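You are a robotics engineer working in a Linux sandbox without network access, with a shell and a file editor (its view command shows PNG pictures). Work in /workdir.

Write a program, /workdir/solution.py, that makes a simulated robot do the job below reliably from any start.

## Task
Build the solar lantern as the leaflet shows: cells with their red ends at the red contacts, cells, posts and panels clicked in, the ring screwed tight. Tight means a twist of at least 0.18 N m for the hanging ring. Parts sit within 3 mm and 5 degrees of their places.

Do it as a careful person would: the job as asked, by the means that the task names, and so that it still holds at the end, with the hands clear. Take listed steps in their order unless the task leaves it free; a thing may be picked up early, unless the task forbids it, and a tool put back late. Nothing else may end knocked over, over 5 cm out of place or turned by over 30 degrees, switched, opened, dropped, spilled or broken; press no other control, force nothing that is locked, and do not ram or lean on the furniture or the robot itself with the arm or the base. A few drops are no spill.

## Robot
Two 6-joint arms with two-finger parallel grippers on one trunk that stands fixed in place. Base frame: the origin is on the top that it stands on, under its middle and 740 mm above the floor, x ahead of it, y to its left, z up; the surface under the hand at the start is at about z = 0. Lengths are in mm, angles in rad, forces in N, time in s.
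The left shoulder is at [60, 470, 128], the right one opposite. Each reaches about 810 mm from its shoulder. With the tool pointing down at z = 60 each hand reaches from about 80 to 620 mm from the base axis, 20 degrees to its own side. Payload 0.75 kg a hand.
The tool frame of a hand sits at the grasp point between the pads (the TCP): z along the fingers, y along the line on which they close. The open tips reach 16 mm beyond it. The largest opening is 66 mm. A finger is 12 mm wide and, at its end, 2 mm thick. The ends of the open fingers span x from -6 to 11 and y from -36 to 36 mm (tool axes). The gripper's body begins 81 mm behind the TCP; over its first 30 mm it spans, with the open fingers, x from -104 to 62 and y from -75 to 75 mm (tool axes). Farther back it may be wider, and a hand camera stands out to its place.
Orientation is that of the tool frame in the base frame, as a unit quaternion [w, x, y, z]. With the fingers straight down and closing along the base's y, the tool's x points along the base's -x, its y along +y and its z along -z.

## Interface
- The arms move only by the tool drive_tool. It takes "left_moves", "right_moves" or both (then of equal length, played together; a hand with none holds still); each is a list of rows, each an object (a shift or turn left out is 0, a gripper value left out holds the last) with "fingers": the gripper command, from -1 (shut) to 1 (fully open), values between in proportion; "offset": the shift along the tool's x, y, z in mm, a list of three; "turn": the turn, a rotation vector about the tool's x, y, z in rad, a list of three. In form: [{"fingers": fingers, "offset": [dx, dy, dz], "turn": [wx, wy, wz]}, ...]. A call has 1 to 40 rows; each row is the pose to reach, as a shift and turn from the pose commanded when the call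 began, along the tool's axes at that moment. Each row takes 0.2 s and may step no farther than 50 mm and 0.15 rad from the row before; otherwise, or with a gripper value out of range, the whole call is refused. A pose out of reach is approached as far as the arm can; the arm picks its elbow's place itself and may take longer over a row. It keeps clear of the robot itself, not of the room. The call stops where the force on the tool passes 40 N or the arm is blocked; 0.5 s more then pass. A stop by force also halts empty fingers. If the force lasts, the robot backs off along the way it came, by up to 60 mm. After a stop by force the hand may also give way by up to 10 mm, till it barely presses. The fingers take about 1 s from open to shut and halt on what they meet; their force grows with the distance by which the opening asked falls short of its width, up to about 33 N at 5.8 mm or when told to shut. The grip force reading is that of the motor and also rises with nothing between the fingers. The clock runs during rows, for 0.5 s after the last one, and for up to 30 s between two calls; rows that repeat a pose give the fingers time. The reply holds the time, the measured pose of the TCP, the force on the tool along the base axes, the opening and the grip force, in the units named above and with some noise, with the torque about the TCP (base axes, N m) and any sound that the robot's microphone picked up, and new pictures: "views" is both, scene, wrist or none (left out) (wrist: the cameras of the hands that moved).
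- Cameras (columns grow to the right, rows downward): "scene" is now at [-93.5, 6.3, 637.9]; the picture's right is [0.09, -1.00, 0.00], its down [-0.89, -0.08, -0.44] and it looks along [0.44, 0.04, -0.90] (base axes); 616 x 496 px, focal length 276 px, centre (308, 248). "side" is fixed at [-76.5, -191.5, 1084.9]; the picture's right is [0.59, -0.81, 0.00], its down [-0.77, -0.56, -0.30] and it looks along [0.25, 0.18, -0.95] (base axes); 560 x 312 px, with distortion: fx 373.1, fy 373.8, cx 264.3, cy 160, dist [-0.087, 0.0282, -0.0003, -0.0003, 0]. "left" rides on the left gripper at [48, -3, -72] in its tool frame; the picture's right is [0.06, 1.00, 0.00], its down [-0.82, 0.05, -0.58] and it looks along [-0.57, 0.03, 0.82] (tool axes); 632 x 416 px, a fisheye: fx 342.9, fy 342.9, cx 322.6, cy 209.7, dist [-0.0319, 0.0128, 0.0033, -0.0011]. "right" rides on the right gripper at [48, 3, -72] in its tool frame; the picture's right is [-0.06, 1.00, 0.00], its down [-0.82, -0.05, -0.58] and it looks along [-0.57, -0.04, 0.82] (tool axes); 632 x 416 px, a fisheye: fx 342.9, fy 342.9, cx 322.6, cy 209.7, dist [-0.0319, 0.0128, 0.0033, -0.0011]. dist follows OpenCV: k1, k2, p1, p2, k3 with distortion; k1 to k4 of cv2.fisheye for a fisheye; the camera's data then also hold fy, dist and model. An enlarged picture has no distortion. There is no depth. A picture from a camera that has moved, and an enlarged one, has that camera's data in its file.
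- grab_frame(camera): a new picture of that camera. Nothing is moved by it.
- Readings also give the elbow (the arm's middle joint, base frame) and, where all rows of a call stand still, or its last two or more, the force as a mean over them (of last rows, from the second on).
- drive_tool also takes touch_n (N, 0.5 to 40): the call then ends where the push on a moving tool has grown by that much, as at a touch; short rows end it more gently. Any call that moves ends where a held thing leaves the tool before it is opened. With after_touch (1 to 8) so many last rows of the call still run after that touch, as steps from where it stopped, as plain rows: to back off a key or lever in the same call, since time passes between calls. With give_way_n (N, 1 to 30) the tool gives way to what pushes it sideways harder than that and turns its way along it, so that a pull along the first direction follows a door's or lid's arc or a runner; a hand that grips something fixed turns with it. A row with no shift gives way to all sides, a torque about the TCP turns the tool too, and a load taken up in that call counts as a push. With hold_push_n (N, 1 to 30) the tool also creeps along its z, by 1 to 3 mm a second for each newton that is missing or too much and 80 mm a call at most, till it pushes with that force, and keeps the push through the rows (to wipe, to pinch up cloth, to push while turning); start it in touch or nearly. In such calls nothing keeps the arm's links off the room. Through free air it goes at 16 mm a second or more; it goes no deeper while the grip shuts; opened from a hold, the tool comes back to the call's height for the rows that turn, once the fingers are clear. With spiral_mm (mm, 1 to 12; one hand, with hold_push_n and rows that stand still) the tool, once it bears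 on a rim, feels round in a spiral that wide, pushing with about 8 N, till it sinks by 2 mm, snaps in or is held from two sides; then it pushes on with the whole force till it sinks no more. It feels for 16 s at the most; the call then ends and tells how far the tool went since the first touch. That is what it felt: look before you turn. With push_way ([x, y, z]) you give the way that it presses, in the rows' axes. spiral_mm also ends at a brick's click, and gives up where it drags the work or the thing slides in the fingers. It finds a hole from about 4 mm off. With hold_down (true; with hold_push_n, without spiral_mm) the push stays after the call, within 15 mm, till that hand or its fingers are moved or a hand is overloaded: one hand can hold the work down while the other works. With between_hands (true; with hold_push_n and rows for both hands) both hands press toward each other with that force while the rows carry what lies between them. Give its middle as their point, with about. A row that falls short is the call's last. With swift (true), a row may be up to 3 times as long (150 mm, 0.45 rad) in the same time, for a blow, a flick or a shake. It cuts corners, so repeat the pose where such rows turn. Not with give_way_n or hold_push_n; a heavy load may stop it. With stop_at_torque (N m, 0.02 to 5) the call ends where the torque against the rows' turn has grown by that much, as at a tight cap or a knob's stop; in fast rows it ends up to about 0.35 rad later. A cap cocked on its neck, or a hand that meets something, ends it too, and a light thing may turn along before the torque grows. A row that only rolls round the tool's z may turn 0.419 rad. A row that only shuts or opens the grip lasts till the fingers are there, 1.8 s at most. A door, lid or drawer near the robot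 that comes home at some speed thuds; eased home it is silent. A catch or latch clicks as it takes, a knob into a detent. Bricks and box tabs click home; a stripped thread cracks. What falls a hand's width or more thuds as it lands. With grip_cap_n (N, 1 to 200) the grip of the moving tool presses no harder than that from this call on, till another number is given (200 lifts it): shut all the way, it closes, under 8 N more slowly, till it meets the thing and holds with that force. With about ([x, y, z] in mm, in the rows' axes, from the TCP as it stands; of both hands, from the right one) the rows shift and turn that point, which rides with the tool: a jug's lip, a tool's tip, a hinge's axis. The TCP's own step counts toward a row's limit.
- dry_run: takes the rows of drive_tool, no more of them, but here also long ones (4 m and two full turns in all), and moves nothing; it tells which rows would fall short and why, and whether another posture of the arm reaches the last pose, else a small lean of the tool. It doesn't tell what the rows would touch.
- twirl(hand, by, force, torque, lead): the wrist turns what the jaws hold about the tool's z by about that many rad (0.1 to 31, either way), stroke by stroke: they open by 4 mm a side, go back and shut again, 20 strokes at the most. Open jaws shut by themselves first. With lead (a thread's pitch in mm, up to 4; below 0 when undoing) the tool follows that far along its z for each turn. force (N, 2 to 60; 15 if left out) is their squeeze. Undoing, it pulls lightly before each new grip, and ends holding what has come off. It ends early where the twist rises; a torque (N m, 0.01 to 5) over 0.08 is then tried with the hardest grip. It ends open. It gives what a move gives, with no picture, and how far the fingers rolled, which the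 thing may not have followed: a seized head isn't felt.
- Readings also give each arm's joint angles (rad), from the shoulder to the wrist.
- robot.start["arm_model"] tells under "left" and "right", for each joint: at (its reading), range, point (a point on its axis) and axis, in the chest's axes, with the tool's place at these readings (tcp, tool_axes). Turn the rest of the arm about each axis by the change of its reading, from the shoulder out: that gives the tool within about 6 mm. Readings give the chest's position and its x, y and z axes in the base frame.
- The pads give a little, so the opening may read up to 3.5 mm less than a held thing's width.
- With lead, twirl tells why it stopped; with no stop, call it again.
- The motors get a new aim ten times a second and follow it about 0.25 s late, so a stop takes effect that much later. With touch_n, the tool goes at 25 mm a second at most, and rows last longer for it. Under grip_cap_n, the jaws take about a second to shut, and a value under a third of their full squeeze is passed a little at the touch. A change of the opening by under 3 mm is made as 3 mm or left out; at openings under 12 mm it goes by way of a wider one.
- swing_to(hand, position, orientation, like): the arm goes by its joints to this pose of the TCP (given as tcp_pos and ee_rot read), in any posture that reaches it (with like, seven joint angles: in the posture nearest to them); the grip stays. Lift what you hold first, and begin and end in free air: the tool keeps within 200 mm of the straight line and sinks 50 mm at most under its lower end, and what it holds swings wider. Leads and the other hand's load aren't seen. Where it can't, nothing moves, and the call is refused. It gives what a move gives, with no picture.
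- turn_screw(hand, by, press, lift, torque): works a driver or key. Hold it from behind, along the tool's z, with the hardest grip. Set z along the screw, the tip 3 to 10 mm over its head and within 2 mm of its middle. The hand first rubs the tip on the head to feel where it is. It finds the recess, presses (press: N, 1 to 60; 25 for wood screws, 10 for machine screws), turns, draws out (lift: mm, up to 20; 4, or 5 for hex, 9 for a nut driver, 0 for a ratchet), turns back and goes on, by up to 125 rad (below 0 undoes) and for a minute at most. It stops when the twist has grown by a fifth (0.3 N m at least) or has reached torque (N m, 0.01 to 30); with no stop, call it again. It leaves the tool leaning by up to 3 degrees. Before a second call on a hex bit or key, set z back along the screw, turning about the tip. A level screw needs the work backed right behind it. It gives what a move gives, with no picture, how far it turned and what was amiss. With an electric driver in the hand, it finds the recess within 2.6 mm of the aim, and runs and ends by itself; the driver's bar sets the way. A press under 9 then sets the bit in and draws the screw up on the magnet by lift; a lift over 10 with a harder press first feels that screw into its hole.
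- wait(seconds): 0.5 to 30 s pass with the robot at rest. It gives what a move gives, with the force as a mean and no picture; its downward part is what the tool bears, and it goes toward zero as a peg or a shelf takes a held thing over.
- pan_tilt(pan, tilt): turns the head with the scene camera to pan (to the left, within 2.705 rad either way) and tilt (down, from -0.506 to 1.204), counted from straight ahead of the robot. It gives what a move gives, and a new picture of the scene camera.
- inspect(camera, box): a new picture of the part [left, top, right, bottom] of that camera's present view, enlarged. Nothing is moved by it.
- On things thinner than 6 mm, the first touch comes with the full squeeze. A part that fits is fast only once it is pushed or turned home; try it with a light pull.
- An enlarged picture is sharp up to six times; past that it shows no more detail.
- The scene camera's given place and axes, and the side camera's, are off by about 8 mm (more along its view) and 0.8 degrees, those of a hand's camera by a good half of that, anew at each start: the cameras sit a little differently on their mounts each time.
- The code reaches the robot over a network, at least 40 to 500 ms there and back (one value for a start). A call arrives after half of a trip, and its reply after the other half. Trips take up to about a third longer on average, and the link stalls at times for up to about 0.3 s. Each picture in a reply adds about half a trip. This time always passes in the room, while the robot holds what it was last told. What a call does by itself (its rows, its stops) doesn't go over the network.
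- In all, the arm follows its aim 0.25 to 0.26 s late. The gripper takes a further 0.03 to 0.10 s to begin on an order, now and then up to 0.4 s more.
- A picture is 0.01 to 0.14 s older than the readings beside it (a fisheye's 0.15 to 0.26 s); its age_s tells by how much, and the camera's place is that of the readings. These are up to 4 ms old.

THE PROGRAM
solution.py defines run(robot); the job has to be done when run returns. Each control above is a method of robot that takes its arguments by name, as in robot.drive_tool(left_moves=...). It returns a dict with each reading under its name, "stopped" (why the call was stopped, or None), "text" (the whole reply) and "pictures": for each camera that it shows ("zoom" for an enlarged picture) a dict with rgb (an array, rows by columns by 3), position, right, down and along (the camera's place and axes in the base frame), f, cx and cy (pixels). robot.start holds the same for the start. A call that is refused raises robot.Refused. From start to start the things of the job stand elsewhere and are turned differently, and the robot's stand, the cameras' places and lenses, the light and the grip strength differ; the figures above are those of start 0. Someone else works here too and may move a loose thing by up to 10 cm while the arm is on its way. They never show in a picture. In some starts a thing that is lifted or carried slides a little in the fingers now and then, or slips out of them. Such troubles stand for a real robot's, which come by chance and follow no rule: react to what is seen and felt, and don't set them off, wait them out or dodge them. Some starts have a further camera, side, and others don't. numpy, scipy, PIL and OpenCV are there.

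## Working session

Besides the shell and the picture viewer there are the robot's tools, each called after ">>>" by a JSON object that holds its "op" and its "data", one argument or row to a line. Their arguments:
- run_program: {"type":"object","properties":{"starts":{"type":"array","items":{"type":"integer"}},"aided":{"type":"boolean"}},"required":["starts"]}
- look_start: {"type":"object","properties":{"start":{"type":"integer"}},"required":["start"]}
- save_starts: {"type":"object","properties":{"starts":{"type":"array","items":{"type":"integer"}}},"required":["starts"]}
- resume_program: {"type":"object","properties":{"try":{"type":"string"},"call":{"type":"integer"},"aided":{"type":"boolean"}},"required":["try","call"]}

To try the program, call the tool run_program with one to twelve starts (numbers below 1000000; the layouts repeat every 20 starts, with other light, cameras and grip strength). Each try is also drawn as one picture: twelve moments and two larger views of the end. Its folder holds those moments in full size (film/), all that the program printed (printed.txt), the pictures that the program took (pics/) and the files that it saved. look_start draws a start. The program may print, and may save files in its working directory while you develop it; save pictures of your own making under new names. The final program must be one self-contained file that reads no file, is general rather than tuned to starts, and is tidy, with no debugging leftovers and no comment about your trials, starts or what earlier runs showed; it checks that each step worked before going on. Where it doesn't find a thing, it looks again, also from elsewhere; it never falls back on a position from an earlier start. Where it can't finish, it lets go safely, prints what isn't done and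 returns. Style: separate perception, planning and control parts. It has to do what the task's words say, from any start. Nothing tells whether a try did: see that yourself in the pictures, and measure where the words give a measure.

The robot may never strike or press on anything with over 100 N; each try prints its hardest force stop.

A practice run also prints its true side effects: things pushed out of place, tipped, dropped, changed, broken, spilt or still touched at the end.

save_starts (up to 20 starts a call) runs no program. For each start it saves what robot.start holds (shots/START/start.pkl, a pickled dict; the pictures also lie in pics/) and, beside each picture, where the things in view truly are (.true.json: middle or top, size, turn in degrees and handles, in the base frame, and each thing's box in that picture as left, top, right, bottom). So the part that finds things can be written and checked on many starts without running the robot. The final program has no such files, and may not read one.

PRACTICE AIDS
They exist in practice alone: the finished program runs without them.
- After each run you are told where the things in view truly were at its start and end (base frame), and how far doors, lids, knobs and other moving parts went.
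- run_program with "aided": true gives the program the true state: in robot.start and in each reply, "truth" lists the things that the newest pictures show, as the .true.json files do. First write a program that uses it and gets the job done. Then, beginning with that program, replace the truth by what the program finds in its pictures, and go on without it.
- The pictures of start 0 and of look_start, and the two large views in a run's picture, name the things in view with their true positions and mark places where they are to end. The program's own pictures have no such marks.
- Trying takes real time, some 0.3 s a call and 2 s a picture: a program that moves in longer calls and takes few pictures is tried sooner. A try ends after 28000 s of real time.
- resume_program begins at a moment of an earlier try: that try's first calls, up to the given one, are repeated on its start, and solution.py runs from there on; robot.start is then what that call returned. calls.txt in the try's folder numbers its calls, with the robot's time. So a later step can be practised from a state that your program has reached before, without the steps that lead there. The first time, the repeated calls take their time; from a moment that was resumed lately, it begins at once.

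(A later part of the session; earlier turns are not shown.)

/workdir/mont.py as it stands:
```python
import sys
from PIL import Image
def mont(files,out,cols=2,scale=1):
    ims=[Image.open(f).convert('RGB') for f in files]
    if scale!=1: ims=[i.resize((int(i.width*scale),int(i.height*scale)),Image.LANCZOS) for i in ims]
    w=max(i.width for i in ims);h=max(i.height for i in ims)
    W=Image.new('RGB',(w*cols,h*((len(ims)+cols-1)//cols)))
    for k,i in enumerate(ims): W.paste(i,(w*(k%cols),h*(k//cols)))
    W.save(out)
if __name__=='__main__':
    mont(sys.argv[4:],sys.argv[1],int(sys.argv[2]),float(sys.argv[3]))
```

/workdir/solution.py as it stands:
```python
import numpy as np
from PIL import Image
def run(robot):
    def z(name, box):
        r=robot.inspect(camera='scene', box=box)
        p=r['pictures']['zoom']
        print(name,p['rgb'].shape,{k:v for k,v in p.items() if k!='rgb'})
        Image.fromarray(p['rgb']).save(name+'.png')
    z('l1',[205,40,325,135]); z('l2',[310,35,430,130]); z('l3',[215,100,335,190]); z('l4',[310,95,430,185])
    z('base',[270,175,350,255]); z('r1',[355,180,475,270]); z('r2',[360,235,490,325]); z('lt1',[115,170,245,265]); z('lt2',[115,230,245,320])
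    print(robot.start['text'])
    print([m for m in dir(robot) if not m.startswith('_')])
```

View /workdir/v/a.png

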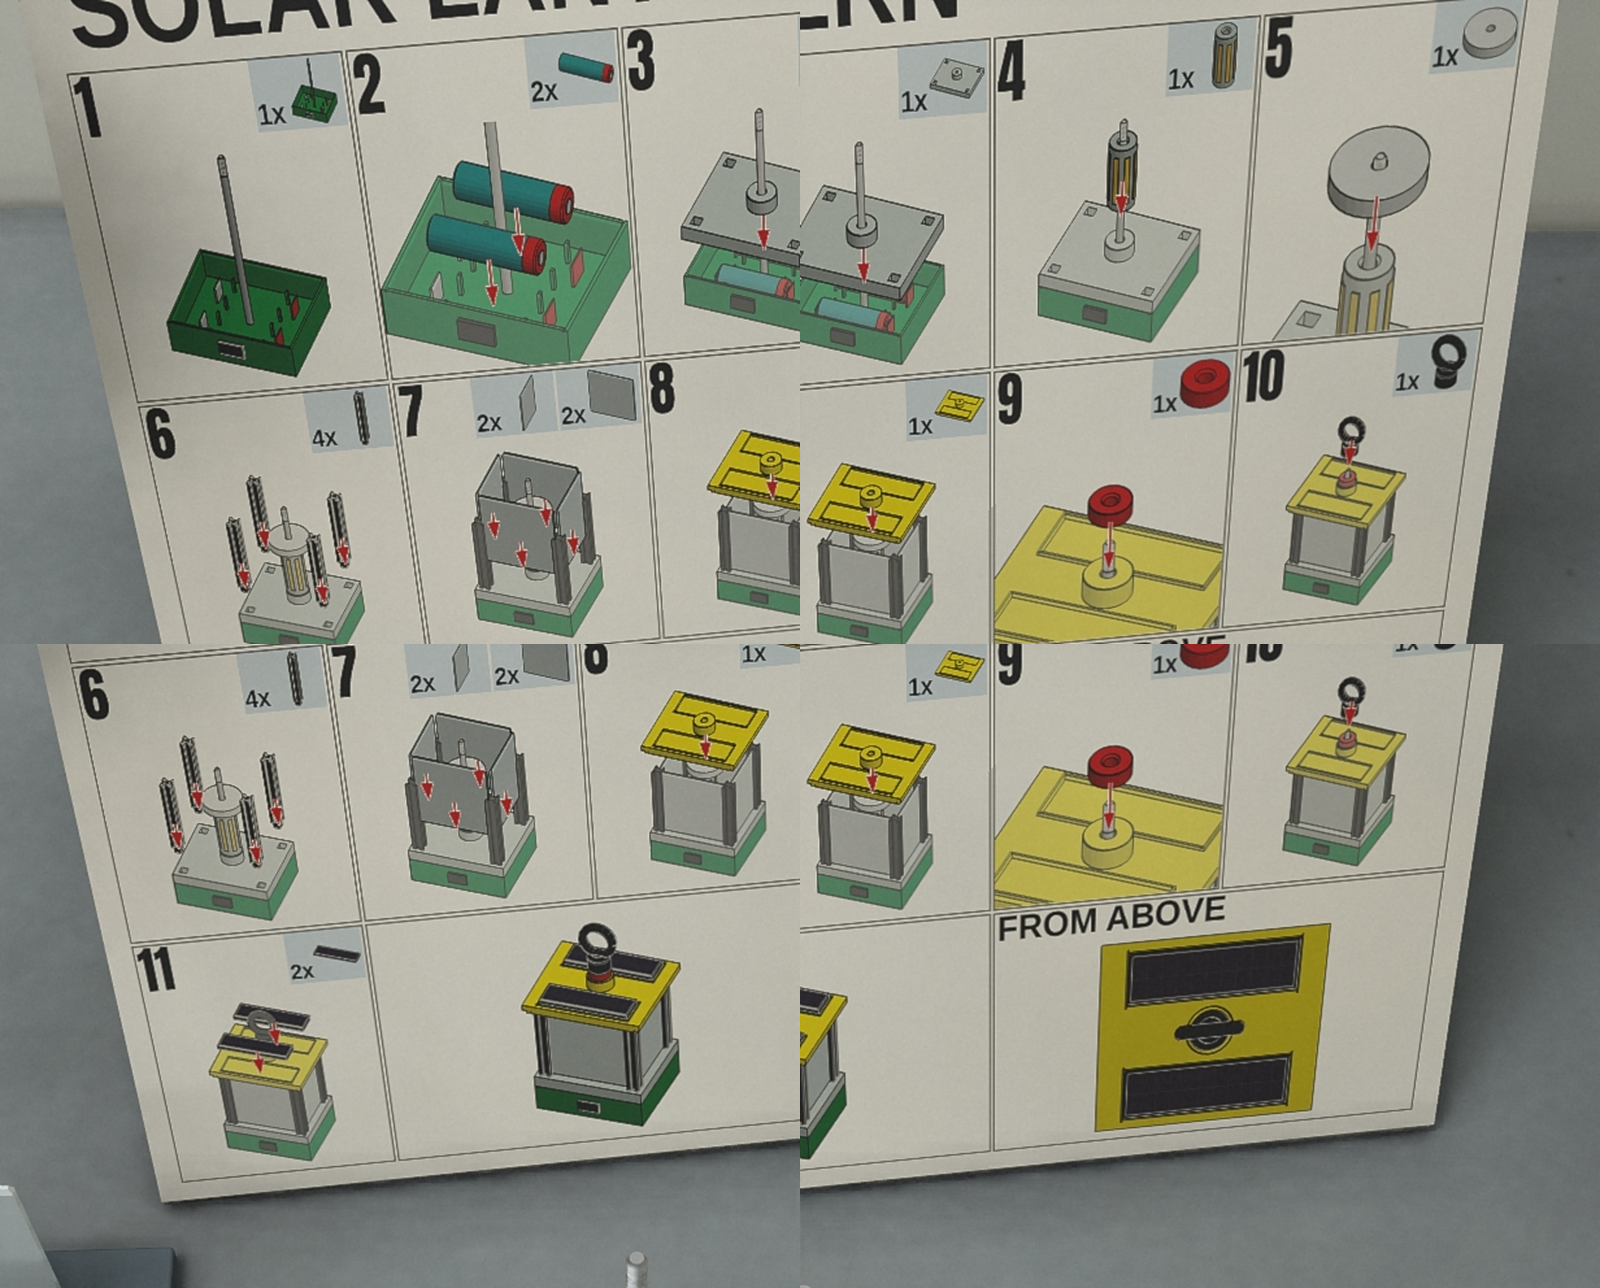

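View /workdir/v/b.png

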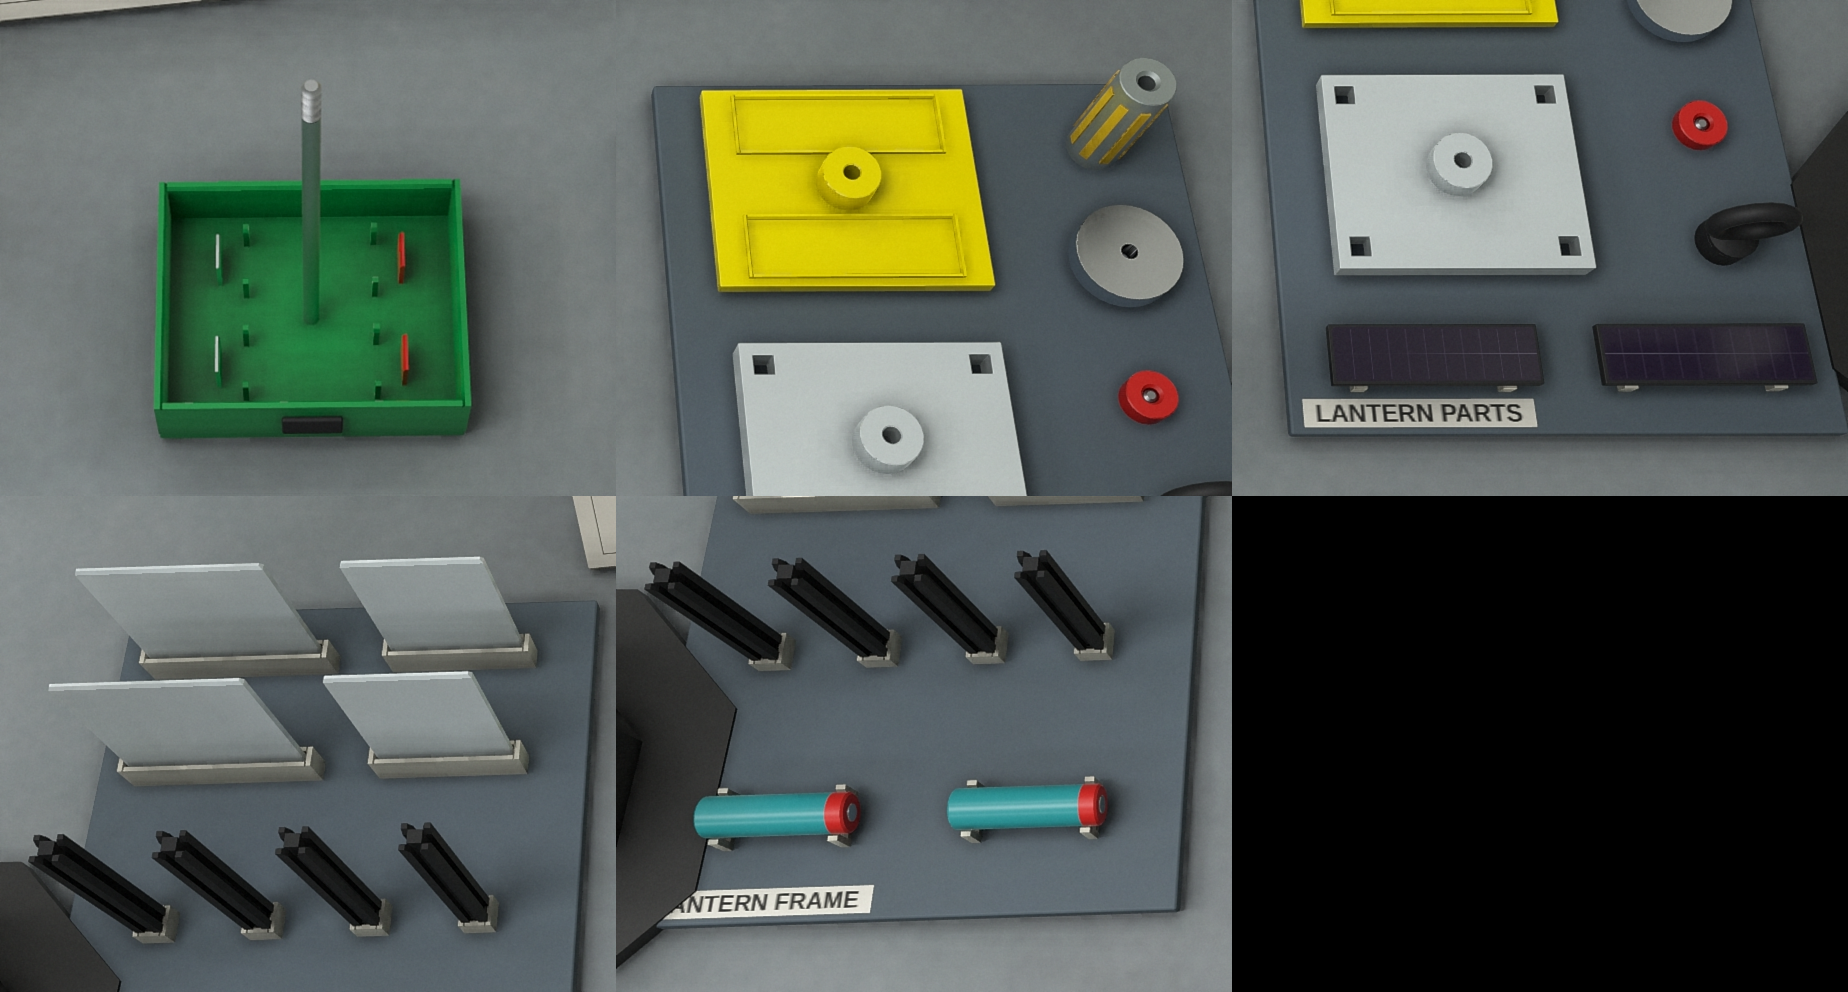

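```bash
cd /workdir; python3 -c "import mujoco" ; pip list 2>/dev/null | head -30; which gcc cc; cat > base0.py <<'E'
import numpy as np, pickle, time
from scipy.spatial.transform import Rotation as Rot
def qR(q): return Rot.from_quat([q[1],q[2],q[3],q[0]]).as_matrix()
def Rq(R):
    q=Rot.from_matrix(R).as_quat(); return [float(q[3]),float(q[0]),float(q[1]),float(q[2])]
def rv(v): return Rot.from_rotvec(v).as_matrix()
def lg(R): return Rot.from_matrix(R).as_rotvec()
DOWN=np.diag([-1.,1,-1])
def ori(yaw,tilt=0): return rv([0,0,np.radians(yaw)])@DOWN@rv([0,np.radians(tilt),0])
LOG=[]
class Bot:
    def __init__(s,robot):
        s.r=robot; s.last=robot.start; s.cmd={}
    def call(s,name,**k):
        t=time.time()
        r=getattr(s.r,name)(**k)
        if 'left_tcp_pos' in r: s.last=r
        LOG.append((name,k,{a:b for a,b in r.items() if a!='pictures'},{c:{a:b for a,b in p.items() if a!='rgb'} for c,p in r.get('pictures',{}).items()},time.time()-t))
        return r
    def pose(s,h): return np.array(s.last[h+'_tcp_pos']),qR(s.last[h+'_ee_rot'])
    def swing(s,h,p,R):
        r=s.call('swing_to',hand=h,position=[float(x) for x in p],orientation=Rq(R)); s.cmd[h]=(np.array(p,float),R); return r
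    def go(s,h,p,R=None,step=30,f=None,hold=0,**k):
        p0,R0=s.cmd[h]; R=R0 if R is None else R
        d=R0.T@(np.array(p,float)-p0); w=lg(R0.T@R)
        n=int(max(1,np.ceil(np.linalg.norm(d)/step),np.ceil(np.linalg.norm(w)/0.14)))
        rows=[dict(offset=(d*min(i,n)/n).tolist(),turn=(w*min(i,n)/n).tolist()) for i in range(1,n+1+hold)]
        if f is not None:
            for x in rows: x['fingers']=f
        r=s.call('drive_tool',**{h+'_moves':rows},**k); s.cmd[h]=(np.array(p,float),R); return r
    def err(s,h):
        p,R=s.pose(h); p0,R0=s.cmd[h]
        return np.round(p-p0,1),np.round(np.degrees(lg(R@R0.T)),2)
    def save(s): pickle.dump(LOG,open('log.pkl','wb'))
E
cat base0.py > solution.py; cat >> solution.py <<'E'
def run(robot):
    b=Bot(robot)
    r=b.swing('right',[200,-200,260],ori(0)); print(r['text'])
    print(b.err('right'))
    r=b.swing('left',[200,260,260],ori(0)); print(b.err('left'))
    r=b.go('right',[170,-60,260],ori(90),views='scene'); print(r['text']); print(b.err('right'))
    b.call('inspect',camera='scene',box=[250,60,490,250])
    r=b.go('right',[200,-30,260],ori(90,-60),views='both'); print(b.err('right'))
    b.call('inspect',camera='scene',box=[250,60,490,250])
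    r=b.go('right',[200,-30,260],ori(0,0),views='both'); print(b.err('right'))
    r=b.go('right',[200,0,200],ori(90,0),views='both'); print(b.err('right'))
    b.call('inspect',camera='right',box=[216,60,416,200])
    for ax in range(3):
        for sg in (1,-1):
            for i in range(6):
                p=b.cmd['right'][0].copy(); p[ax]+=sg*1.5
                b.go('right',p); print(ax,sg,b.pose('right')[0],b.err('right'),b.last['right_force'],b.last['right_joint angles'],b.last['clock'])
    print(b.call('dry_run',right_moves=[dict(offset=[0,0,10])])['text'])
    print(b.call('wait',seconds=3)['text'])
    b.save()
    print([round(l[-1],2) for l in LOG])
E
```

```text
which: no gcc in (/usr/local/sbin:/usr/local/bin:/usr/sbin:/usr/bin:/sbin:/bin)
which: no cc in (/usr/local/sbin:/usr/local/bin:/usr/sbin:/usr/bin:/sbin:/bin)
```

>>> {"op": "run_program", "data": {
  "starts": [4]
}}

```text
start 4: the program ran to its end; ended at 57 s after 47 calls; force stops 0; side effects: none; picture: runs/003_start4/film.png
truly, at the start (base frame, mm): lantern base middle [201.0, -4.0, 80.0], turned -90.0 degrees; lantern deck middle [105.0, -210.0, 22.0], turned -90.0 degrees; led column middle [255.0, -330.0, 36.0], turned -90.0 degrees; mirror cone middle [195.0, -330.0, 15.0], turned -90.0 degrees; wide frosted pane middle [211.0, 337.0, 50.0], turned -88.0 degrees; narrow frosted pane middle [214.0, 227.0, 50.0], turned -88.0 degrees; wide frosted pane middle [271.0, 339.0, 50.0], turned -88.0 degrees; narrow frosted pane middle [274.0, 229.0, 50.0], turned -88.0 degrees; lantern roof middle [230.0, -210.0, 20.0], turned -90.0 degrees; red seal middle [130.0, -330.0, 12.0], turned -90.0 degrees; lantern cell middle [49.0, 332.0, 20.0], turned -88.0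 degrees; lantern cell middle [53.0, 222.0, 20.0], turned -88.0 degrees; corner post middle [129.0, 355.0, 55.0], turned -88.0 degrees; corner post middle [130.0, 305.0, 55.0], turned -88.0 degrees; corner post middle [132.0, 255.0, 55.0], turned -88.0 degrees; corner post middle [133.0, 205.0, 55.0], turned -88.0 degrees
truly, at the end (base frame, mm): lantern base middle [201.0, -4.0, 80.0], turned -90.0 degrees; lantern deck middle [105.0, -210.0, 22.0], turned -90.0 degrees; led column middle [255.0, -330.0, 36.0], turned -90.0 degrees; mirror cone middle [195.0, -330.0, 15.0], turned -90.0 degrees; wide frosted pane middle [211.0, 337.0, 50.0], turned -88.0 degrees; narrow frosted pane middle [214.0, 227.0, 50.0], turned -88.0 degrees; wide frosted pane middle [271.0, 339.0, 50.0], turned -88.0 degrees; narrow frosted pane middle [274.0, 229.0, 50.0], turned -88.0 degrees; lantern roof middle [230.0, -210.0, 20.0], turned -90.0 degrees; red seal middle [130.0, -330.0, 12.0], turned -90.0 degrees; lantern cell middle [49.0, 332.0, 20.0], turned -88.0 degrees; lantern cell middle [53.0, 222.0, 20.0], turned -88.0 degrees; corner post middle [129.0, 355.0, 55.0], turned -88.0 degrees; corner post middle [130.0, 305.0, 55.0], turned -88.0 degrees; corner post middle [132.0, 255.0, 55.0], turned -88.0 degrees; corner post middle [133.0, 205.0, 55.0], turned -88.0 degrees
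0.3  -1.  185.3] (array([  0.3,  -1. , -20.7]), array([-2.59,  0.81, -0.16])) [-0.3, -1.3, -4.7] [1.279, 0.517, 0.0, 0.969, 0.002, 1.703, -0.288] 44.8
2 1 [200.3  -1.3 186.6] (array([  0.3,  -1.3, -20.9]), array([-2.59,  0.97, -0.16])) [-0.2, -1.1, -4.1] [1.279, 0.517, 0.0, 0.965, 0.002, 1.709, -0.288] 45.7
2 1 [200.2  -0.9 189.2] (array([  0.2,  -0.9, -19.8]), array([-2.43,  0.81, -0.16])) [0.1, -1.1, -4.7] [1.279, 0.517, 0.0, 0.956, 0.002, 1.714, -0.288] 46.7
2 -1 [200.3  -0.6 189.4] (array([  0.3,  -0.6, -18.1]), array([-2.27,  0.81, -0.16])) [2.3, 5.6, 0.0] [1.279, 0.517, 0.0, 0.956, 0.002, 1.712, -0.288] 47.7
2 -1 [200.9   0.5 189.6] (array([  0.9,   0.5, -16.4]), array([-2.03,  0.73, -0.16])) [4.3, 9.2, 2.7] [1.279, 0.517, 0.0, 0.956, 0.002, 1.707, -0.288] 48.6
2 -1 [201.1   1.  189.6] (array([  1.1,   1. , -14.9]), array([-1.78,  0.65, -0.16])) [3.3, 11.4, 3.6] [1.279, 0.517, 0.0, 0.956, 0.002, 1.703, -0.288] 49.6
2 -1 [200.7   0.5 186.7] (array([  0.7,   0.5, -16.3]), array([-1.86,  0.73, -0.16])) [3.3, 13.0, 3.6] [1.279, 0.515, 0.0, 0.967, 0.002, 1.696, -0.288] 50.6
2 -1 [200.7   0.6 184.4] (array([  0.7,   0.6, -17.1]), array([-2.03,  0.73, -0.16])) [4.7, 13.9, 3.2] [1.279, 0.515, 0.0, 0.974, 0.002, 1.691, -0.288] 51.5
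2 -1 [200.7   0.8 184.5] (array([  0.7,   0.8, -15.5]), array([-1.86,  0.73, -0.16])) [3.3, 13.1, 3.5] [1.279, 0.515, 0.0, 0.974, 0.002, 1.688, -0.288] 52.5
every row is in reach
clock: 56.5
left_tcp_pos: [200.3, 260.7, 255.4]
left_ee_rot: [-0.004, 0.002, 1.0, 0.009]
left_force: [1.1, -0.1, -0.8]
left_mean force: [0.79, -0.53, 0.22]
left_torque: [0.03, 0.03, -0.02]
left_grip_width: 66.0
left_grasp_force: 0.1
left_joint angles: [0.983, -0.339, 0.0, 1.827, -0.002, 1.672, 0.977]
left_elbow: [36.0, 506.0, 431.0]
right_tcp_pos: [200.5, 0.6, 184.7]
right_ee_rot: [-0.016, -0.706, 0.708, -0.007]
right_force: [2.9, 10.3, 2.6]
right_mean force: [3.36, 10.32, 2.41]
right_torque: [-0.05, 0.01, -0.01]
right_grip_width: 66.0
right_grasp_force: 0.1
right_joint angles: [1.279, 0.513, 0.0, 0.976, 0.002, 1.688, -0.288]
right_elbow: [116.9, -278.9, 360.2]
chest position: [-0.2, 0.1, 128.0]
chest axes: [[1.0, 0.0, 0.0], [0.0, 1.0, 0.0], [0.0, 0.0, 1.0]]
head pan, tilt: [-0.003, 1.201]
[0.43, 0.3, 1.0, 0.39, 2.07, 0.36, 1.41, 1.51, 0.58, 0.21, 0.2, 0.19, 0.19, 0.2, 0.26, 0.19, 0.2, 0.2, 0.2, 0.2, 0.27, 0.2, 0.2, 0.2, 0.21, 0.2, 0.26, 0.19, 0.19, 0.19, 0.19, 0.19, 0.24, 0.21, 0.19, 0.19, 0.19, 0.21, 0.25, 0.18, 0.19, 0.18, 0.19, 0.18, 0.24, 0.08, 0.56]
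```

```bash
cd /workdir; d=$(ls -d runs/* | tail -1); echo $d; cat $d/printed.txt; ls $d/pics | grep png
```

```text
runs/003_start4
clock: 2.1
left_tcp_pos: [395.3, 261.7, 214.5]
left_ee_rot: [-0.009, 0.001, 1.0, 0.007]
left_force: [-4.1, 2.2, -2.1]
left_torque: [-0.09, -0.04, -0.03]
left_grip_width: 66.0
left_grasp_force: 0.0
left_joint angles: [0.557, 0.134, 0.0, 1.447, -0.002, 1.585, 0.553]
left_elbow: [144.1, 418.1, 417.1]
right_tcp_pos: [200.9, -200.7, 248.7]
right_ee_rot: [-0.01, -0.001, 1.0, -0.016]
right_force: [1.8, 1.9, -3.5]
right_torque: [0.07, -0.03, 0.08]
right_grip_width: 66.0
right_grasp_force: 0.1
right_joint angles: [1.087, -0.159, 0.0, 1.681, 0.003, 1.656, 1.084]
right_elbow: [64.9, -459.9, 434.0]
chest position: [-0.2, 0.1, 128.0]
chest axes: [[1.0, 0.0, 0.0], [0.0, 1.0, 0.0], [0.0, 0.0, 1.0]]
head pan, tilt: [-0.003, 1.201]
(array([  0.9,  -0.7, -11.3]), array([-1.83,  1.15,  0.11]))
(array([ 2.6, -0.7, -3.9]), array([ 0.92,  0.46, -0.23]))
clock: 6.8
left_tcp_pos: [201.9, 259.9, 255.5]
left_ee_rot: [-0.004, 0.001, 1.0, 0.009]
left_force: [3.6, -4.3, 3.0]
left_torque: [-0.03, -0.02, -0.08]
left_grip_width: 66.0
left_grasp_force: 0.1
left_joint angles: [0.977, -0.332, 0.0, 1.822, -0.002, 1.67, 0.976]
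left_elbow: [37.1, 505.1, 431.0]
right_tcp_pos: [172.2, -61.8, 253.1]
right_ee_rot: [-0.012, -0.702, 0.712, -0.006]
right_force: [-2.2, -9.4, -5.8]
right_torque: [0.06, -0.05, -0.09]
right_grip_width: 66.0
right_grasp_force: 0.2
right_joint angles: [1.302, 0.253, 0.0, 1.154, 0.002, 1.761, -0.255]
right_elbow: [94.8, -342.2, 403.9]
right joints allow a turn about the tool's z of: [3.316, -2.793]
chest position: [-0.2, 0.1, 128.0]
chest axes: [[1.0, 0.0, 0.0], [0.0, 1.0, 0.0], [0.0, 0.0, 1.0]]
head pan, tilt: [-0.003, 1.201]
(array([ 2.2, -1.8, -6.9]), array([-1.46,  0.49, -0.81]))
(array([ -0.7,   2.2, -12.3]), array([-1.98,  0.58,  0.62]))
(array([-1.8, -1.2, -8.2]), array([-1.38,  0.34,  0.8 ]))
(array([ 1.7, -1. , -5.9]), array([-0.81,  0.16, -0.65]))
0 1 [200.8  -1.4 191.6] (array([-0.7, -1.4, -8.4]), array([-1.3 ,  0.32, -0.32])) [-3.4, -12.1, -4.6] [1.278, 0.497, 0.0, 0.979, 0.0, 1.689, -0.288] 18.9
0 1 [200.9  -1.3 191.5] (array([-2.1, -1.3, -8.5]), array([-1.3 ,  0.32, -0.16])) [-3.6, -10.6, -3.6] [1.278, 0.499, 0.0, 0.979, 0.0, 1.689, -0.29] 19.9
0 1 [201.   -1.1 191.1] (array([-3.5, -1.1, -8.9]), array([-1.38,  0.41, -0.16])) [-4.2, -11.4, -4.2] [1.278, 0.499, 0.0, 0.977, 0.0, 1.691, -0.291] 20.8
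0 1 [203.3  -1.5 191. ] (array([-2.7, -1.5, -9. ]), array([-1.46,  0.49, -0.16])) [-3.6, -8.2, -2.7] [1.274, 0.501, 0.0, 0.976, 0.0, 1.691, -0.297] 21.8
0 1 [204.4  -1.1 190.8] (array([-3.1, -1.1, -9.2]), array([-1.46,  0.49,  0.  ])) [-3.3, -8.3, -2.7] [1.272, 0.504, 0.0, 0.972, 0.0, 1.691, -0.298] 22.7
0 1 [205.5  -1.6 190.6] (array([-3.5, -1.6, -9.4]), array([-1.46,  0.49, -0.16])) [-2.8, -6.3, -1.8] [1.269, 0.504, 0.0, 0.972, 0.0, 1.691, -0.3] 23.7
0 -1 [205.6  -1.6 190.7] (array([-1.9, -1.6, -9.3]), array([-1.3 ,  0.49, -0.16])) [-2.4, -10.0, -3.1] [1.269, 0.504, 0.0, 0.972, 0.0, 1.691, -0.3] 24.6
0 -1 [205.6  -1.5 190.7] (array([-0.4, -1.5, -9.3]), array([-1.3 ,  0.49, -0.16])) [-0.8, -5.3, -0.9] [1.269, 0.504, 0.0, 0.972, 0.0, 1.691, -0.3] 25.6
0 -1 [205.6  -1.5 190.7] (array([ 1.1, -1.5, -9.3]), array([-1.3 ,  0.49, -0.16])) [-2.0, -8.0, -1.9] [1.269, 0.504, 0.0, 0.972, 0.0, 1.691, -0.3] 26.5
0 -1 [205.6  -1.  189.5] (array([  2.6,  -1. , -10.5]), array([-1.3 ,  0.49, -0.16])) [2.8, 6.6, 3.0] [1.269, 0.504, 0.0, 0.974, 0.0, 1.686, -0.298] 27.5
0 -1 [204.7  -0.9 189.5] (array([  3.2,  -0.9, -10.5]), array([-1.3 ,  0.49, -0.16])) [1.7, 3.4, 1.1] [1.272, 0.504, 0.0, 0.976, 0.0, 1.686, -0.297] 28.5
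0 -1 [203.7  -0.4 189.4] (array([  3.7,  -0.4, -10.6]), array([-1.3 ,  0.49, -0.16])) [1.7, 3.7, 2.3] [1.274, 0.504, 0.0, 0.976, 0.0, 1.686, -0.295] 29.4
1 1 [203.5  -0.4 189.3] (array([  3.5,  -1.9, -10.7]), array([-1.3 ,  0.49, -0.16])) [0.3, -3.7, -0.4] [1.274, 0.504, 0.0, 0.976, 0.0, 1.686, -0.293] 30.4
1 1 [202.7  -0.8 190.5] (array([ 2.7, -3.8, -9.5]), array([-1.38,  0.57, -0.16])) [-3.0, -13.3, -4.1] [1.276, 0.504, 0.0, 0.972, 0.0, 1.691, -0.293] 31.3
1 1 [202.7   0.4 190.2] (array([ 2.7, -4.1, -9.8]), array([-1.3 ,  0.49, -0.16])) [-3.5, -11.5, -4.2] [1.276, 0.508, 0.0, 0.967, 0.0, 1.693, -0.291] 32.3
1 1 [202.    2.  190.5] (array([ 2. , -4. , -9.5]), array([-1.3 ,  0.49, -0.16])) [-3.5, -12.8, -4.5] [1.278, 0.515, 0.0, 0.956, 0.0, 1.696, -0.29] 33.2
1 1 [202.3   4.1 189.9] (array([  2.3,  -3.4, -10.1]), array([-1.38,  0.57, -0.16])) [-2.7, -13.2, -5.0] [1.279, 0.524, 0.0, 0.941, 0.0, 1.703, -0.29] 34.1
1 1 [202.9   5.5 190.7] (array([ 2.9, -3.5, -9.3]), array([-1.38,  0.57, -0.16])) [-2.8, -12.5, -5.0] [1.279, 0.532, 0.0, 0.923, 0.002, 1.71, -0.29] 35.1
1 -1 [202.6   6.5 190.9] (array([ 2.6, -1. , -9.1]), array([-1.22,  0.41, -0.16])) [1.6, 1.8, 2.3] [1.279, 0.534, 0.0, 0.922, 0.002, 1.709, -0.288] 36.1
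1 -1 [202.7   6.4 188.6] (array([  2.7,   0.4, -11.4]), array([-1.3 ,  0.49, -0.16])) [2.4, 8.5, 4.2] [1.279, 0.534, 0.0, 0.929, 0.002, 1.703, -0.288] 37.0
1 -1 [202.3   5.5 185.7] (array([  2.3,   1. , -14.3]), array([-1.62,  0.65, -0.16])) [3.6, 9.9, 2.6] [1.279, 0.534, 0.0, 0.939, 0.002, 1.7, -0.288] 38.0
1 -1 [201.9   4.4 181.3] (array([  1.9,   1.4, -18.7]), array([-2.03,  0.73, -0.16])) [5.1, 15.1, 3.3] [1.279, 0.534, 0.0, 0.955, 0.002, 1.693, -0.288] 39.0
1 -1 [201.5   2.8 180.8] (array([  1.5,   1.3, -19.2]), array([-2.03,  0.73, -0.16])) [4.6, 15.3, 3.2] [1.279, 0.527, 0.0, 0.965, 0.002, 1.688, -0.288] 39.9
1 -1 [201.2   1.7 181.1] (array([  1.2,   1.7, -18.9]), array([-2.03,  0.73, -0.16])) [4.5, 13.9, 3.8] [1.279, 0.522, 0.0, 0.976, 0.002, 1.684, -0.288] 40.9
2 1 [201.    1.2 181.6] (array([  1. ,   1.2, -19.9]), array([-2.19,  0.73, -0.16])) [3.0, 9.1, 0.5] [1.279, 0.518, 0.0, 0.977, 0.002, 1.684, -0.288] 41.9
2 1 [200.7   0.4 181.7] (array([  0.7,   0.4, -21.3]), array([-2.43,  0.81, -0.16])) [1.6, 5.1, -0.8] [1.279, 0.518, 0.0, 0.977, 0.002, 1.689, -0.288] 42.9
2 1 [200.4  -0.6 184.4] (array([  0.4,  -0.6, -20.1]), array([-2.43,  0.81, -0.16])) [0.2, -2.4, -4.3] [1.279, 0.518, 0.0, 0.972, 0.002, 1.698, -0.288] 43.8
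2 1 [200.3  -1.  185.3] (array([  0.3,  -1. , -20.7]), array([-2.59,  0.81, -0.16])) [-0.3, -1.3, -4.7] [1.279, 0.517, 0.0, 0.969, 0.002, 1.703, -0.288] 44.8
2 1 [200.3  -1.3 186.6] (array([  0.3,  -1.3, -20.9]), array([-2.59,  0.97, -0.16])) [-0.2, -1.1, -4.1] [1.279, 0.517, 0.0, 0.965, 0.002, 1.709, -0.288] 45.7
2 1 [200.2  -0.9 189.2] (array([  0.2,  -0.9, -19.8]), array([-2.43,  0.81, -0.16])) [0.1, -1.1, -4.7] [1.279, 0.517, 0.0, 0.956, 0.002, 1.714, -0.288] 46.7
2 -1 [200.3  -0.6 189.4] (array([  0.3,  -0.6, -18.1]), array([-2.27,  0.81, -0.16])) [2.3, 5.6, 0.0] [1.279, 0.517, 0.0, 0.956, 0.002, 1.712, -0.288] 47.7
2 -1 [200.9   0.5 189.6] (array([  0.9,   0.5, -16.4]), array([-2.03,  0.73, -0.16])) [4.3, 9.2, 2.7] [1.279, 0.517, 0.0, 0.956, 0.002, 1.707, -0.288] 48.6
2 -1 [201.1   1.  189.6] (array([  1.1,   1. , -14.9]), array([-1.78,  0.65, -0.16])) [3.3, 11.4, 3.6] [1.279, 0.517, 0.0, 0.956, 0.002, 1.703, -0.288] 49.6
2 -1 [200.7   0.5 186.7] (array([  0.7,   0.5, -16.3]), array([-1.86,  0.73, -0.16])) [3.3, 13.0, 3.6] [1.279, 0.515, 0.0, 0.967, 0.002, 1.696, -0.288] 50.6
2 -1 [200.7   0.6 184.4] (array([  0.7,   0.6, -17.1]), array([-2.03,  0.73, -0.16])) [4.7, 13.9, 3.2] [1.279, 0.515, 0.0, 0.974, 0.002, 1.691, -0.288] 51.5
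2 -1 [200.7   0.8 184.5] (array([  0.7,   0.8, -15.5]), array([-1.86,  0.73, -0.16])) [3.3, 13.1, 3.5] [1.279, 0.515, 0.0, 0.974, 0.002, 1.688, -0.288] 52.5
every row is in reach
clock: 56.5
left_tcp_pos: [200.3, 260.7, 255.4]
left_ee_rot: [-0.004, 0.002, 1.0, 0.009]
left_force: [1.1, -0.1, -0.8]
left_mean force: [0.79, -0.53, 0.22]
left_torque: [0.03, 0.03, -0.02]
left_grip_width: 66.0
left_grasp_force: 0.1
left_joint angles: [0.983, -0.339, 0.0, 1.827, -0.002, 1.672, 0.977]
left_elbow: [36.0, 506.0, 431.0]
right_tcp_pos: [200.5, 0.6, 184.7]
right_ee_rot: [-0.016, -0.706, 0.708, -0.007]
right_force: [2.9, 10.3, 2.6]
right_mean force: [3.36, 10.32, 2.41]
right_torque: [-0.05, 0.01, -0.01]
right_grip_width: 66.0
right_grasp_force: 0.1
right_joint angles: [1.279, 0.513, 0.0, 0.976, 0.002, 1.688, -0.288]
right_elbow: [116.9, -278.9, 360.2]
chest position: [-0.2, 0.1, 128.0]
chest axes: [[1.0, 0.0, 0.0], [0.0, 1.0, 0.0], [0.0, 0.0, 1.0]]
head pan, tilt: [-0.003, 1.201]
[0.43, 0.3, 1.0, 0.39, 2.07, 0.36, 1.41, 1.51, 0.58, 0.21, 0.2, 0.19, 0.19, 0.2, 0.26, 0.19, 0.2, 0.2, 0.2, 0.2, 0.27, 0.2, 0.2, 0.2, 0.21, 0.2, 0.26, 0.19, 0.19, 0.19, 0.19, 0.19, 0.24, 0.21, 0.19, 0.19, 0.19, 0.21, 0.25, 0.18, 0.19, 0.18, 0.19, 0.18, 0.24, 0.08, 0.56]
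000_left.png
000_right.png
000_scene.png
000_side.png
003_scene.png
004_zoom.png
005_right.png
005_scene.png
006_zoom.png
007_right.png
007_scene.png
008_right.png
008_scene.png
009_zoom.png
```

```bash
cd /workdir; d=runs/003_start4/pics; python3 mont.py v/a.png 3 1 $d/004_zoom.png $d/006_zoom.png $d/007_scene.png $d/005_right.png $d/008_right.png $d/009_zoom.png; cat $d/009_zoom.json; echo; cat $d/008_right.json
```

```text
{"position": [197.1, -46.5, 266.2], "right": [-0.9976, 0.07, 0.0043], "down": [0.0602, 0.8235, 0.5641], "along": [0.0359, 0.5629, -0.8258], "f": 972.2, "cx": 338.2, "cy": 567.1, "age_s": 0.19}
{"position": [197.4, -46.6, 266.6], "right": [-0.9974, 0.0725, 0.0023], "down": [0.0612, 0.8237, 0.5638], "along": [0.039, 0.5624, -0.8259], "f": 342.9, "cx": 322.6, "cy": 209.7, "fy": 342.9, "dist": [-0.0319, 0.0128, 0.0033, -0.0011], "model": "fisheye", "age_s": 0.201}
```

View /workdir/v/a.png

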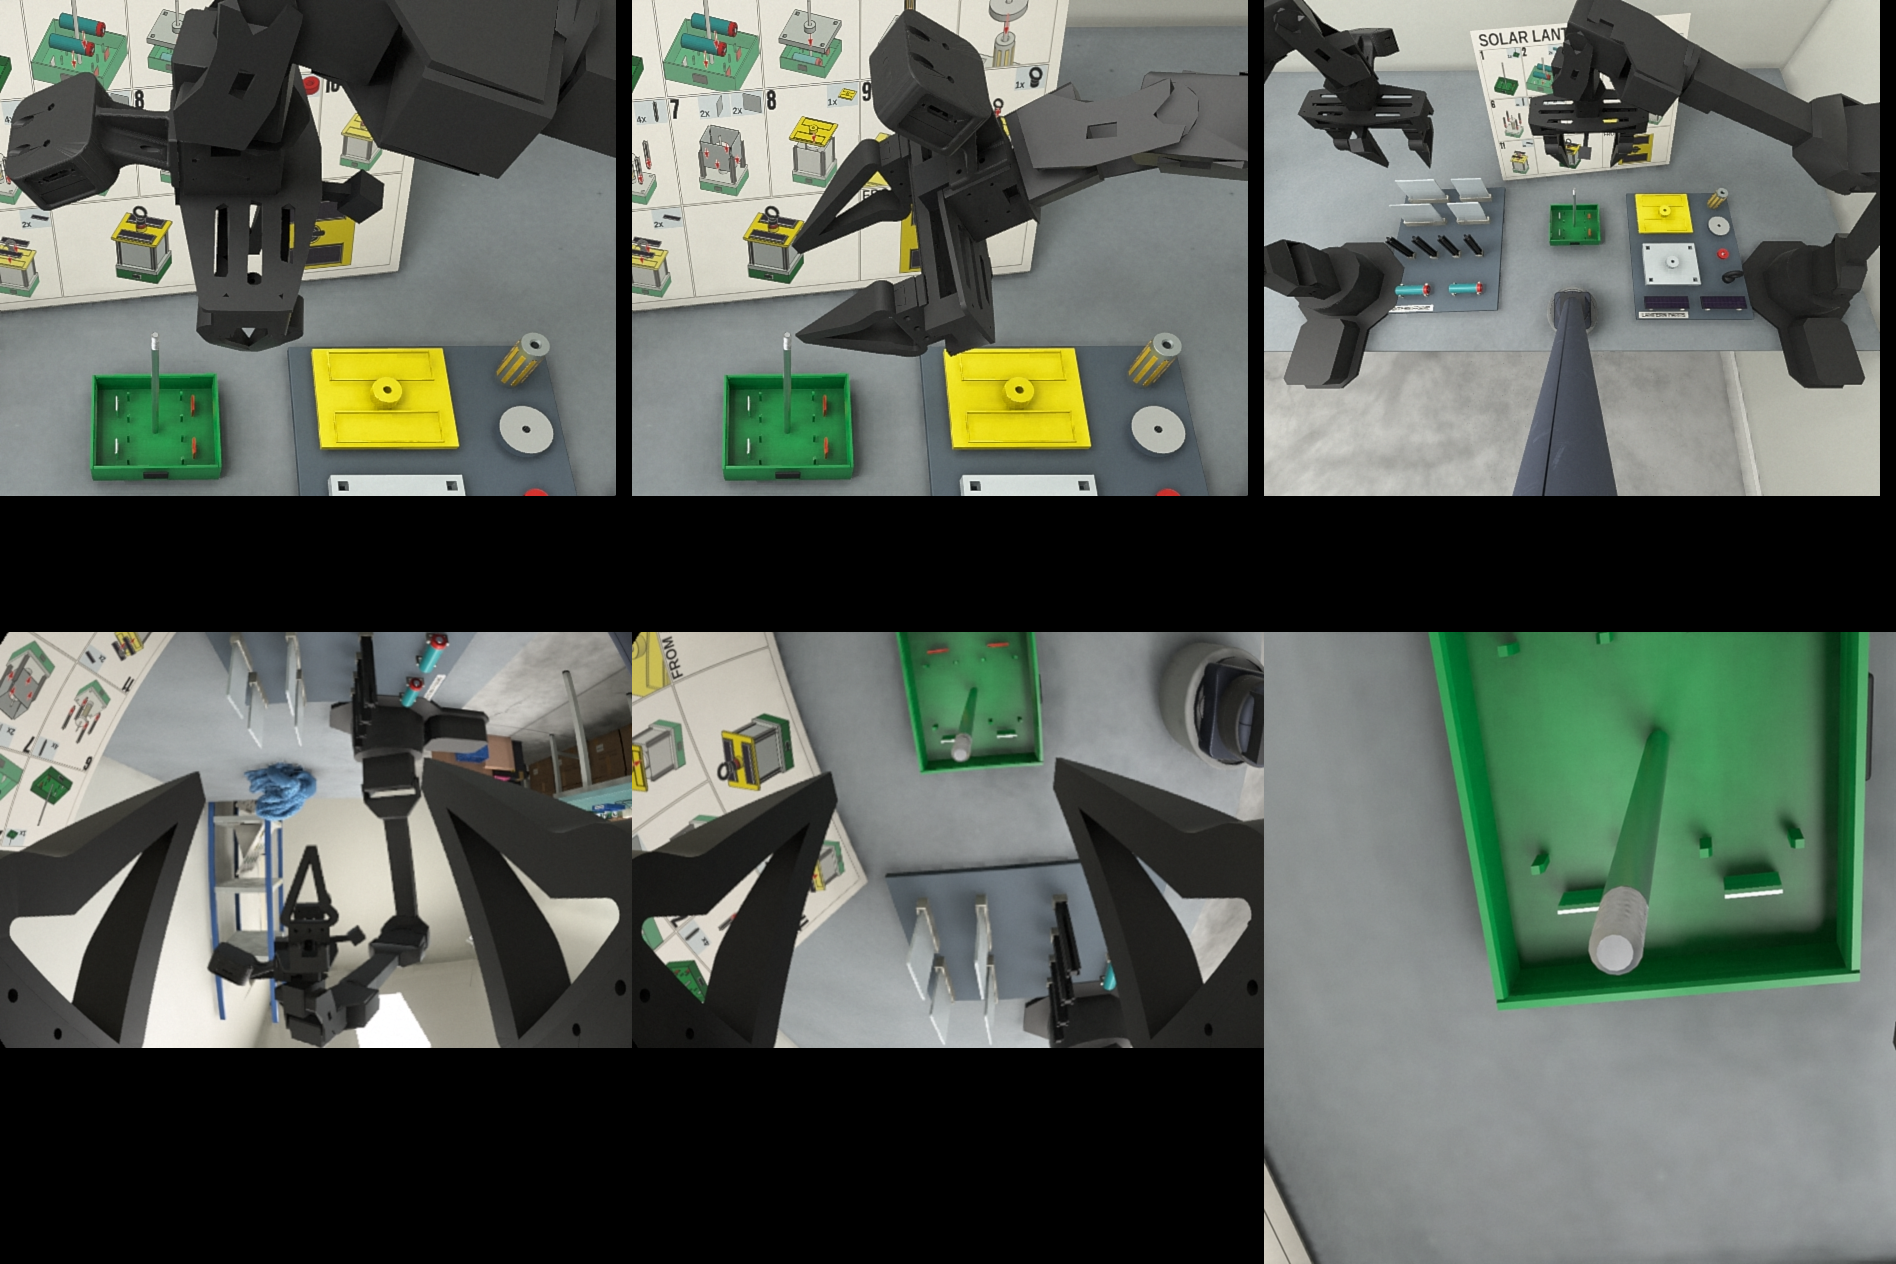

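```bash
cd /workdir; cat >> base0.py <<'E'
class Kin:
    J=[0,1,3,4,5,6]
    def __init__(s,start,h):
        m=start['arm_model'][h]; c=np.array(start['chest position'])
        s.at=np.array(m['at'])[s.J]; s.pt=np.array(m['point'])[s.J]+[0,0,128]; a=np.array(m['axis'])[s.J]; s.ax=a/np.linalg.norm(a,axis=1)[:,None]
        s.p=np.array(m['tcp'])+[0,0,128]; u,_,v=np.linalg.svd(np.array(m['tool_axes']).T); s.R=u@v
    def fk(s,q,jac=False):
        R=np.eye(3); t=np.zeros(3); A=[];P=[]
        for i in range(6):
            A.append(R@s.ax[i]); P.append(R@s.pt[i]+t)
            Ri=rv(s.ax[i]*(q[i]-s.at[i])); t=t+R@(s.pt[i]-Ri@s.pt[i]); R=R@Ri
        p=R@s.p+t
        if not jac: return p,R@s.R
        return p,R@s.R,np.array([np.r_[np.cross(a,p-x),a] for a,x in zip(A,P)]).T
    def ik(s,p,R,q):
        q=np.array(q,float)
        for _ in range(30):
            p1,R1,J=s.fk(q,True); e=np.r_[p-p1,lg(R@R1.T)]
            d=np.linalg.solve(J,e); q+=d*min(1,0.3/max(1e-9,abs(d).max()))
            if abs(d).max()<1e-7: break
        return q
E
cat > /tmp/a.py <<'E'
import sys; sys.path.insert(0,'/workdir')
from base0 import *
np.set_printoptions(precision=1,suppress=True,linewidth=200)
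st=pickle.load(open('shots/4/start.pkl','rb')); K=Kin(st,'right')
L=pickle.load(open('runs/003_start4/log.pkl','rb'))
for n,k,r,pc,t in L:
    if n=='swing_to' and k['hand']=='right': p,R=np.array(k['position']),qR(k['orientation'])
    elif n=='drive_tool':
        x=k['right_moves'][-1]; p=p+R@x['offset']; R=R@rv(x['turn'])
    else: continue
    q=np.array(r['right_joint angles'])[K.J]
    qc=K.ik(p,R,q); qm=K.ik(np.array(r['right_tcp_pos']),qR(r['right_ee_rot']),q)
    print(qc*1000,(q-qc)*1000,K.fk(q)[0]-r['right_tcp_pos'])
E
python3 /tmp/a.py
```

```text
[1092.3 -178.5 1662.9    0.7 1657.5 1091.5] [-5.3 19.5 18.1  2.3 -1.5 -7.5] [-0.1 -0.3 -0. ]
[1308.9  241.4 1146.4   -0.3 1754.5 -262.8] [-6.9 11.6  7.6  2.3  6.5  7.8] [-0.1  0.3 -0.3]
[ 1088.1  -161.   1980.2   934.6   523.  -1122.3] [  2.9  25.   -3.2 -19.6  11.   14.3] [ 0.   0.1 -0.1]
[1262.7  402.8  901.4    0.8 1837.6 1262. ] [  4.3   5.2  18.6  -2.8   0.4 -11. ] [-0.1 -0.   0.5]
[1281.5  484.1  973.5   -0.3 1684.6 -290.2] [-3.5  7.9  5.5 -1.7  1.4  9.2] [ 0.1 -0.2  0.4]
[1278.5  486.1  970.3   -0.3 1685.9 -293.1] [-0.5 10.9  8.7  0.3  3.1  5.1] [0.5 0.  0.5]
[1275.6  488.1  966.9   -0.3 1687.2 -296.1] [ 2.4 10.9 12.1  0.3  1.8  6.1] [ 0.4  0.1 -0.4]
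[1272.7  490.2  963.6   -0.3 1688.5 -299. ] [ 5.3  8.8 13.4  0.3  2.5  8. ] [ 0.3 -0.2  0.6]
[1269.8  492.2  960.1   -0.3 1689.9 -301.9] [ 4.2  8.8 15.9  0.3  1.1  4.9] [-0.  -0.1  0. ]
[1266.9  494.3  956.7   -0.3 1691.2 -304.8] [ 5.1  9.7 15.3  0.3 -0.2  6.8] [ 0.1  0.1 -0.1]
[1264.   496.5  953.1   -0.3 1692.6 -307.7] [ 5.   7.5 18.9  0.3 -1.6  7.7] [0.4 0.1 0.1]
[1266.9  494.3  956.7   -0.3 1691.2 -304.8] [ 2.1  9.7 15.3  0.3 -0.2  4.8] [0.3 0.1 0. ]
[1269.8  492.2  960.1   -0.3 1689.9 -301.9] [-0.8 11.8 11.9  0.3  1.1  1.9] [0.3 0.  0. ]
[1272.7  490.2  963.6   -0.3 1688.5 -299. ] [-3.7 13.8  8.4  0.3  2.5 -1. ] [0.3 0.  0. ]
[1275.6  488.1  966.9   -0.3 1687.2 -296.1] [-6.6 15.9  7.1  0.3 -1.2 -1.9] [0.5 0.2 0.6]
[1278.5  486.1  970.3   -0.3 1685.9 -293.1] [-6.5 17.9  5.7  0.3  0.1 -3.9] [-0.1  0.2  0. ]
[1281.5  484.1  973.5   -0.3 1684.6 -290.2] [-7.5 19.9  2.5  0.3  1.4 -4.8] [-0.1 -0.   0.1]
[1282.3  490.8  962.5   -0.3 1688.9 -289.3] [-8.3 13.2 13.5  0.3 -2.9 -3.7] [ 0.1 -0.   0.2]
[1283.2  497.6  951.3   -0.3 1693.4 -288.5] [-7.2  6.4 20.7  0.3 -2.4 -4.5] [-0.1  0.4  0.2]
[1284.1  504.4  940.    -0.3 1697.9 -287.6] [-8.1  3.6 27.   0.3 -4.9 -3.4] [ 0.1 -0.2  0. ]
[1284.9  511.3  928.4   -0.3 1702.5 -286.8] [-6.9  3.7 27.6  0.3 -6.5 -3.2] [ 0.4  0.1 -0.5]
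[1285.8  518.4  916.7   -0.3 1707.2 -285.9] [-6.8  5.6 24.3  0.3 -4.2 -4.1] [ 0.1 -0.2  0.1]
[1286.6  525.5  904.8   -0.3 1712.  -285.1] [-7.6  6.5 18.2  2.3 -2.  -4.9] [-0.3  0.5  0.7]
[1285.8  518.4  916.7   -0.3 1707.2 -285.9] [-6.8 15.6  5.3  2.3  1.8 -2.1] [ 0.1  0.  -0.2]
[1284.9  511.3  928.4   -0.3 1702.5 -286.8] [-5.9 22.7  0.6  2.3  0.5 -1.2] [ 0.1  0.1 -0. ]
[1284.1  504.4  940.    -0.3 1697.9 -287.6] [-5.1 29.6 -1.   2.3  2.1 -0.4] [ 0.1 -0.  -0.1]
[1283.2  497.6  951.3   -0.3 1693.4 -288.5] [-4.2 36.4  3.7  2.3 -0.4  0.5] [ 0.1 -0.2 -0.4]
[1282.3  490.8  962.5   -0.3 1688.9 -289.3] [-3.3 36.2  2.5  2.3 -0.9  1.3] [0.2 0.3 0.6]
[1281.5  484.1  973.5   -0.3 1684.6 -290.2] [-2.5 37.9  2.5  2.3 -0.6  2.2] [ 0.1  0.1 -0.5]
[1281.5  484.9  967.2   -0.3 1690.2 -290.2] [-2.5 33.1  9.8  2.3 -6.2  2.2] [0.2 0.2 0.7]
[1281.5  485.8  960.7   -0.3 1695.7 -290.2] [-2.5 32.2 16.3  2.3 -6.7  2.2] [0.2 0.  0.7]
[1281.5  486.7  954.2   -0.3 1701.4 -290.2] [-2.5 31.3 17.8  2.3 -3.4  2.2] [ 0.3  0.1 -0.5]
[1281.5  487.6  947.6   -0.3 1707.  -290.2] [-2.5 29.4 21.4  2.3 -4.   2.2] [ 0.2  0.  -0. ]
[1281.5  488.6  940.9   -0.3 1712.7 -290.2] [-2.5 28.4 24.1  2.3 -3.7  2.2] [ 0.1 -0.1 -0.1]
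[1281.5  489.7  934.1   -0.3 1718.4 -290.2] [-2.5 27.3 21.9  2.3 -4.4  2.2] [ 0.3 -0.  -0. ]
[1281.5  488.6  940.9   -0.3 1712.7 -290.2] [-2.5 28.4 15.1  2.3 -0.7  2.2] [ 0.3  0.1 -0.3]
[1281.5  487.6  947.6   -0.3 1707.  -290.2] [-2.5 29.4  8.4  2.3 -0.   2.2] [ 0.  -0.1 -0.5]
[1281.5  486.7  954.2   -0.3 1701.4 -290.2] [-2.5 30.3  1.8  2.3  1.6  2.2] [ 0.   0.2 -0.5]
[1281.5  485.8  960.7   -0.3 1695.7 -290.2] [-2.5 29.2  6.3  2.3  0.3  2.2] [0.3 0.1 0.1]
[1281.5  484.9  967.2   -0.3 1690.2 -290.2] [-2.5 30.1  6.8  2.3  0.8  2.2] [ 0.2 -0.2  0.3]
[1281.5  484.1  973.5   -0.3 1684.6 -290.2] [-2.5 30.9  0.5  2.3  3.4  2.2] [0.4 0.2 0.2]
```

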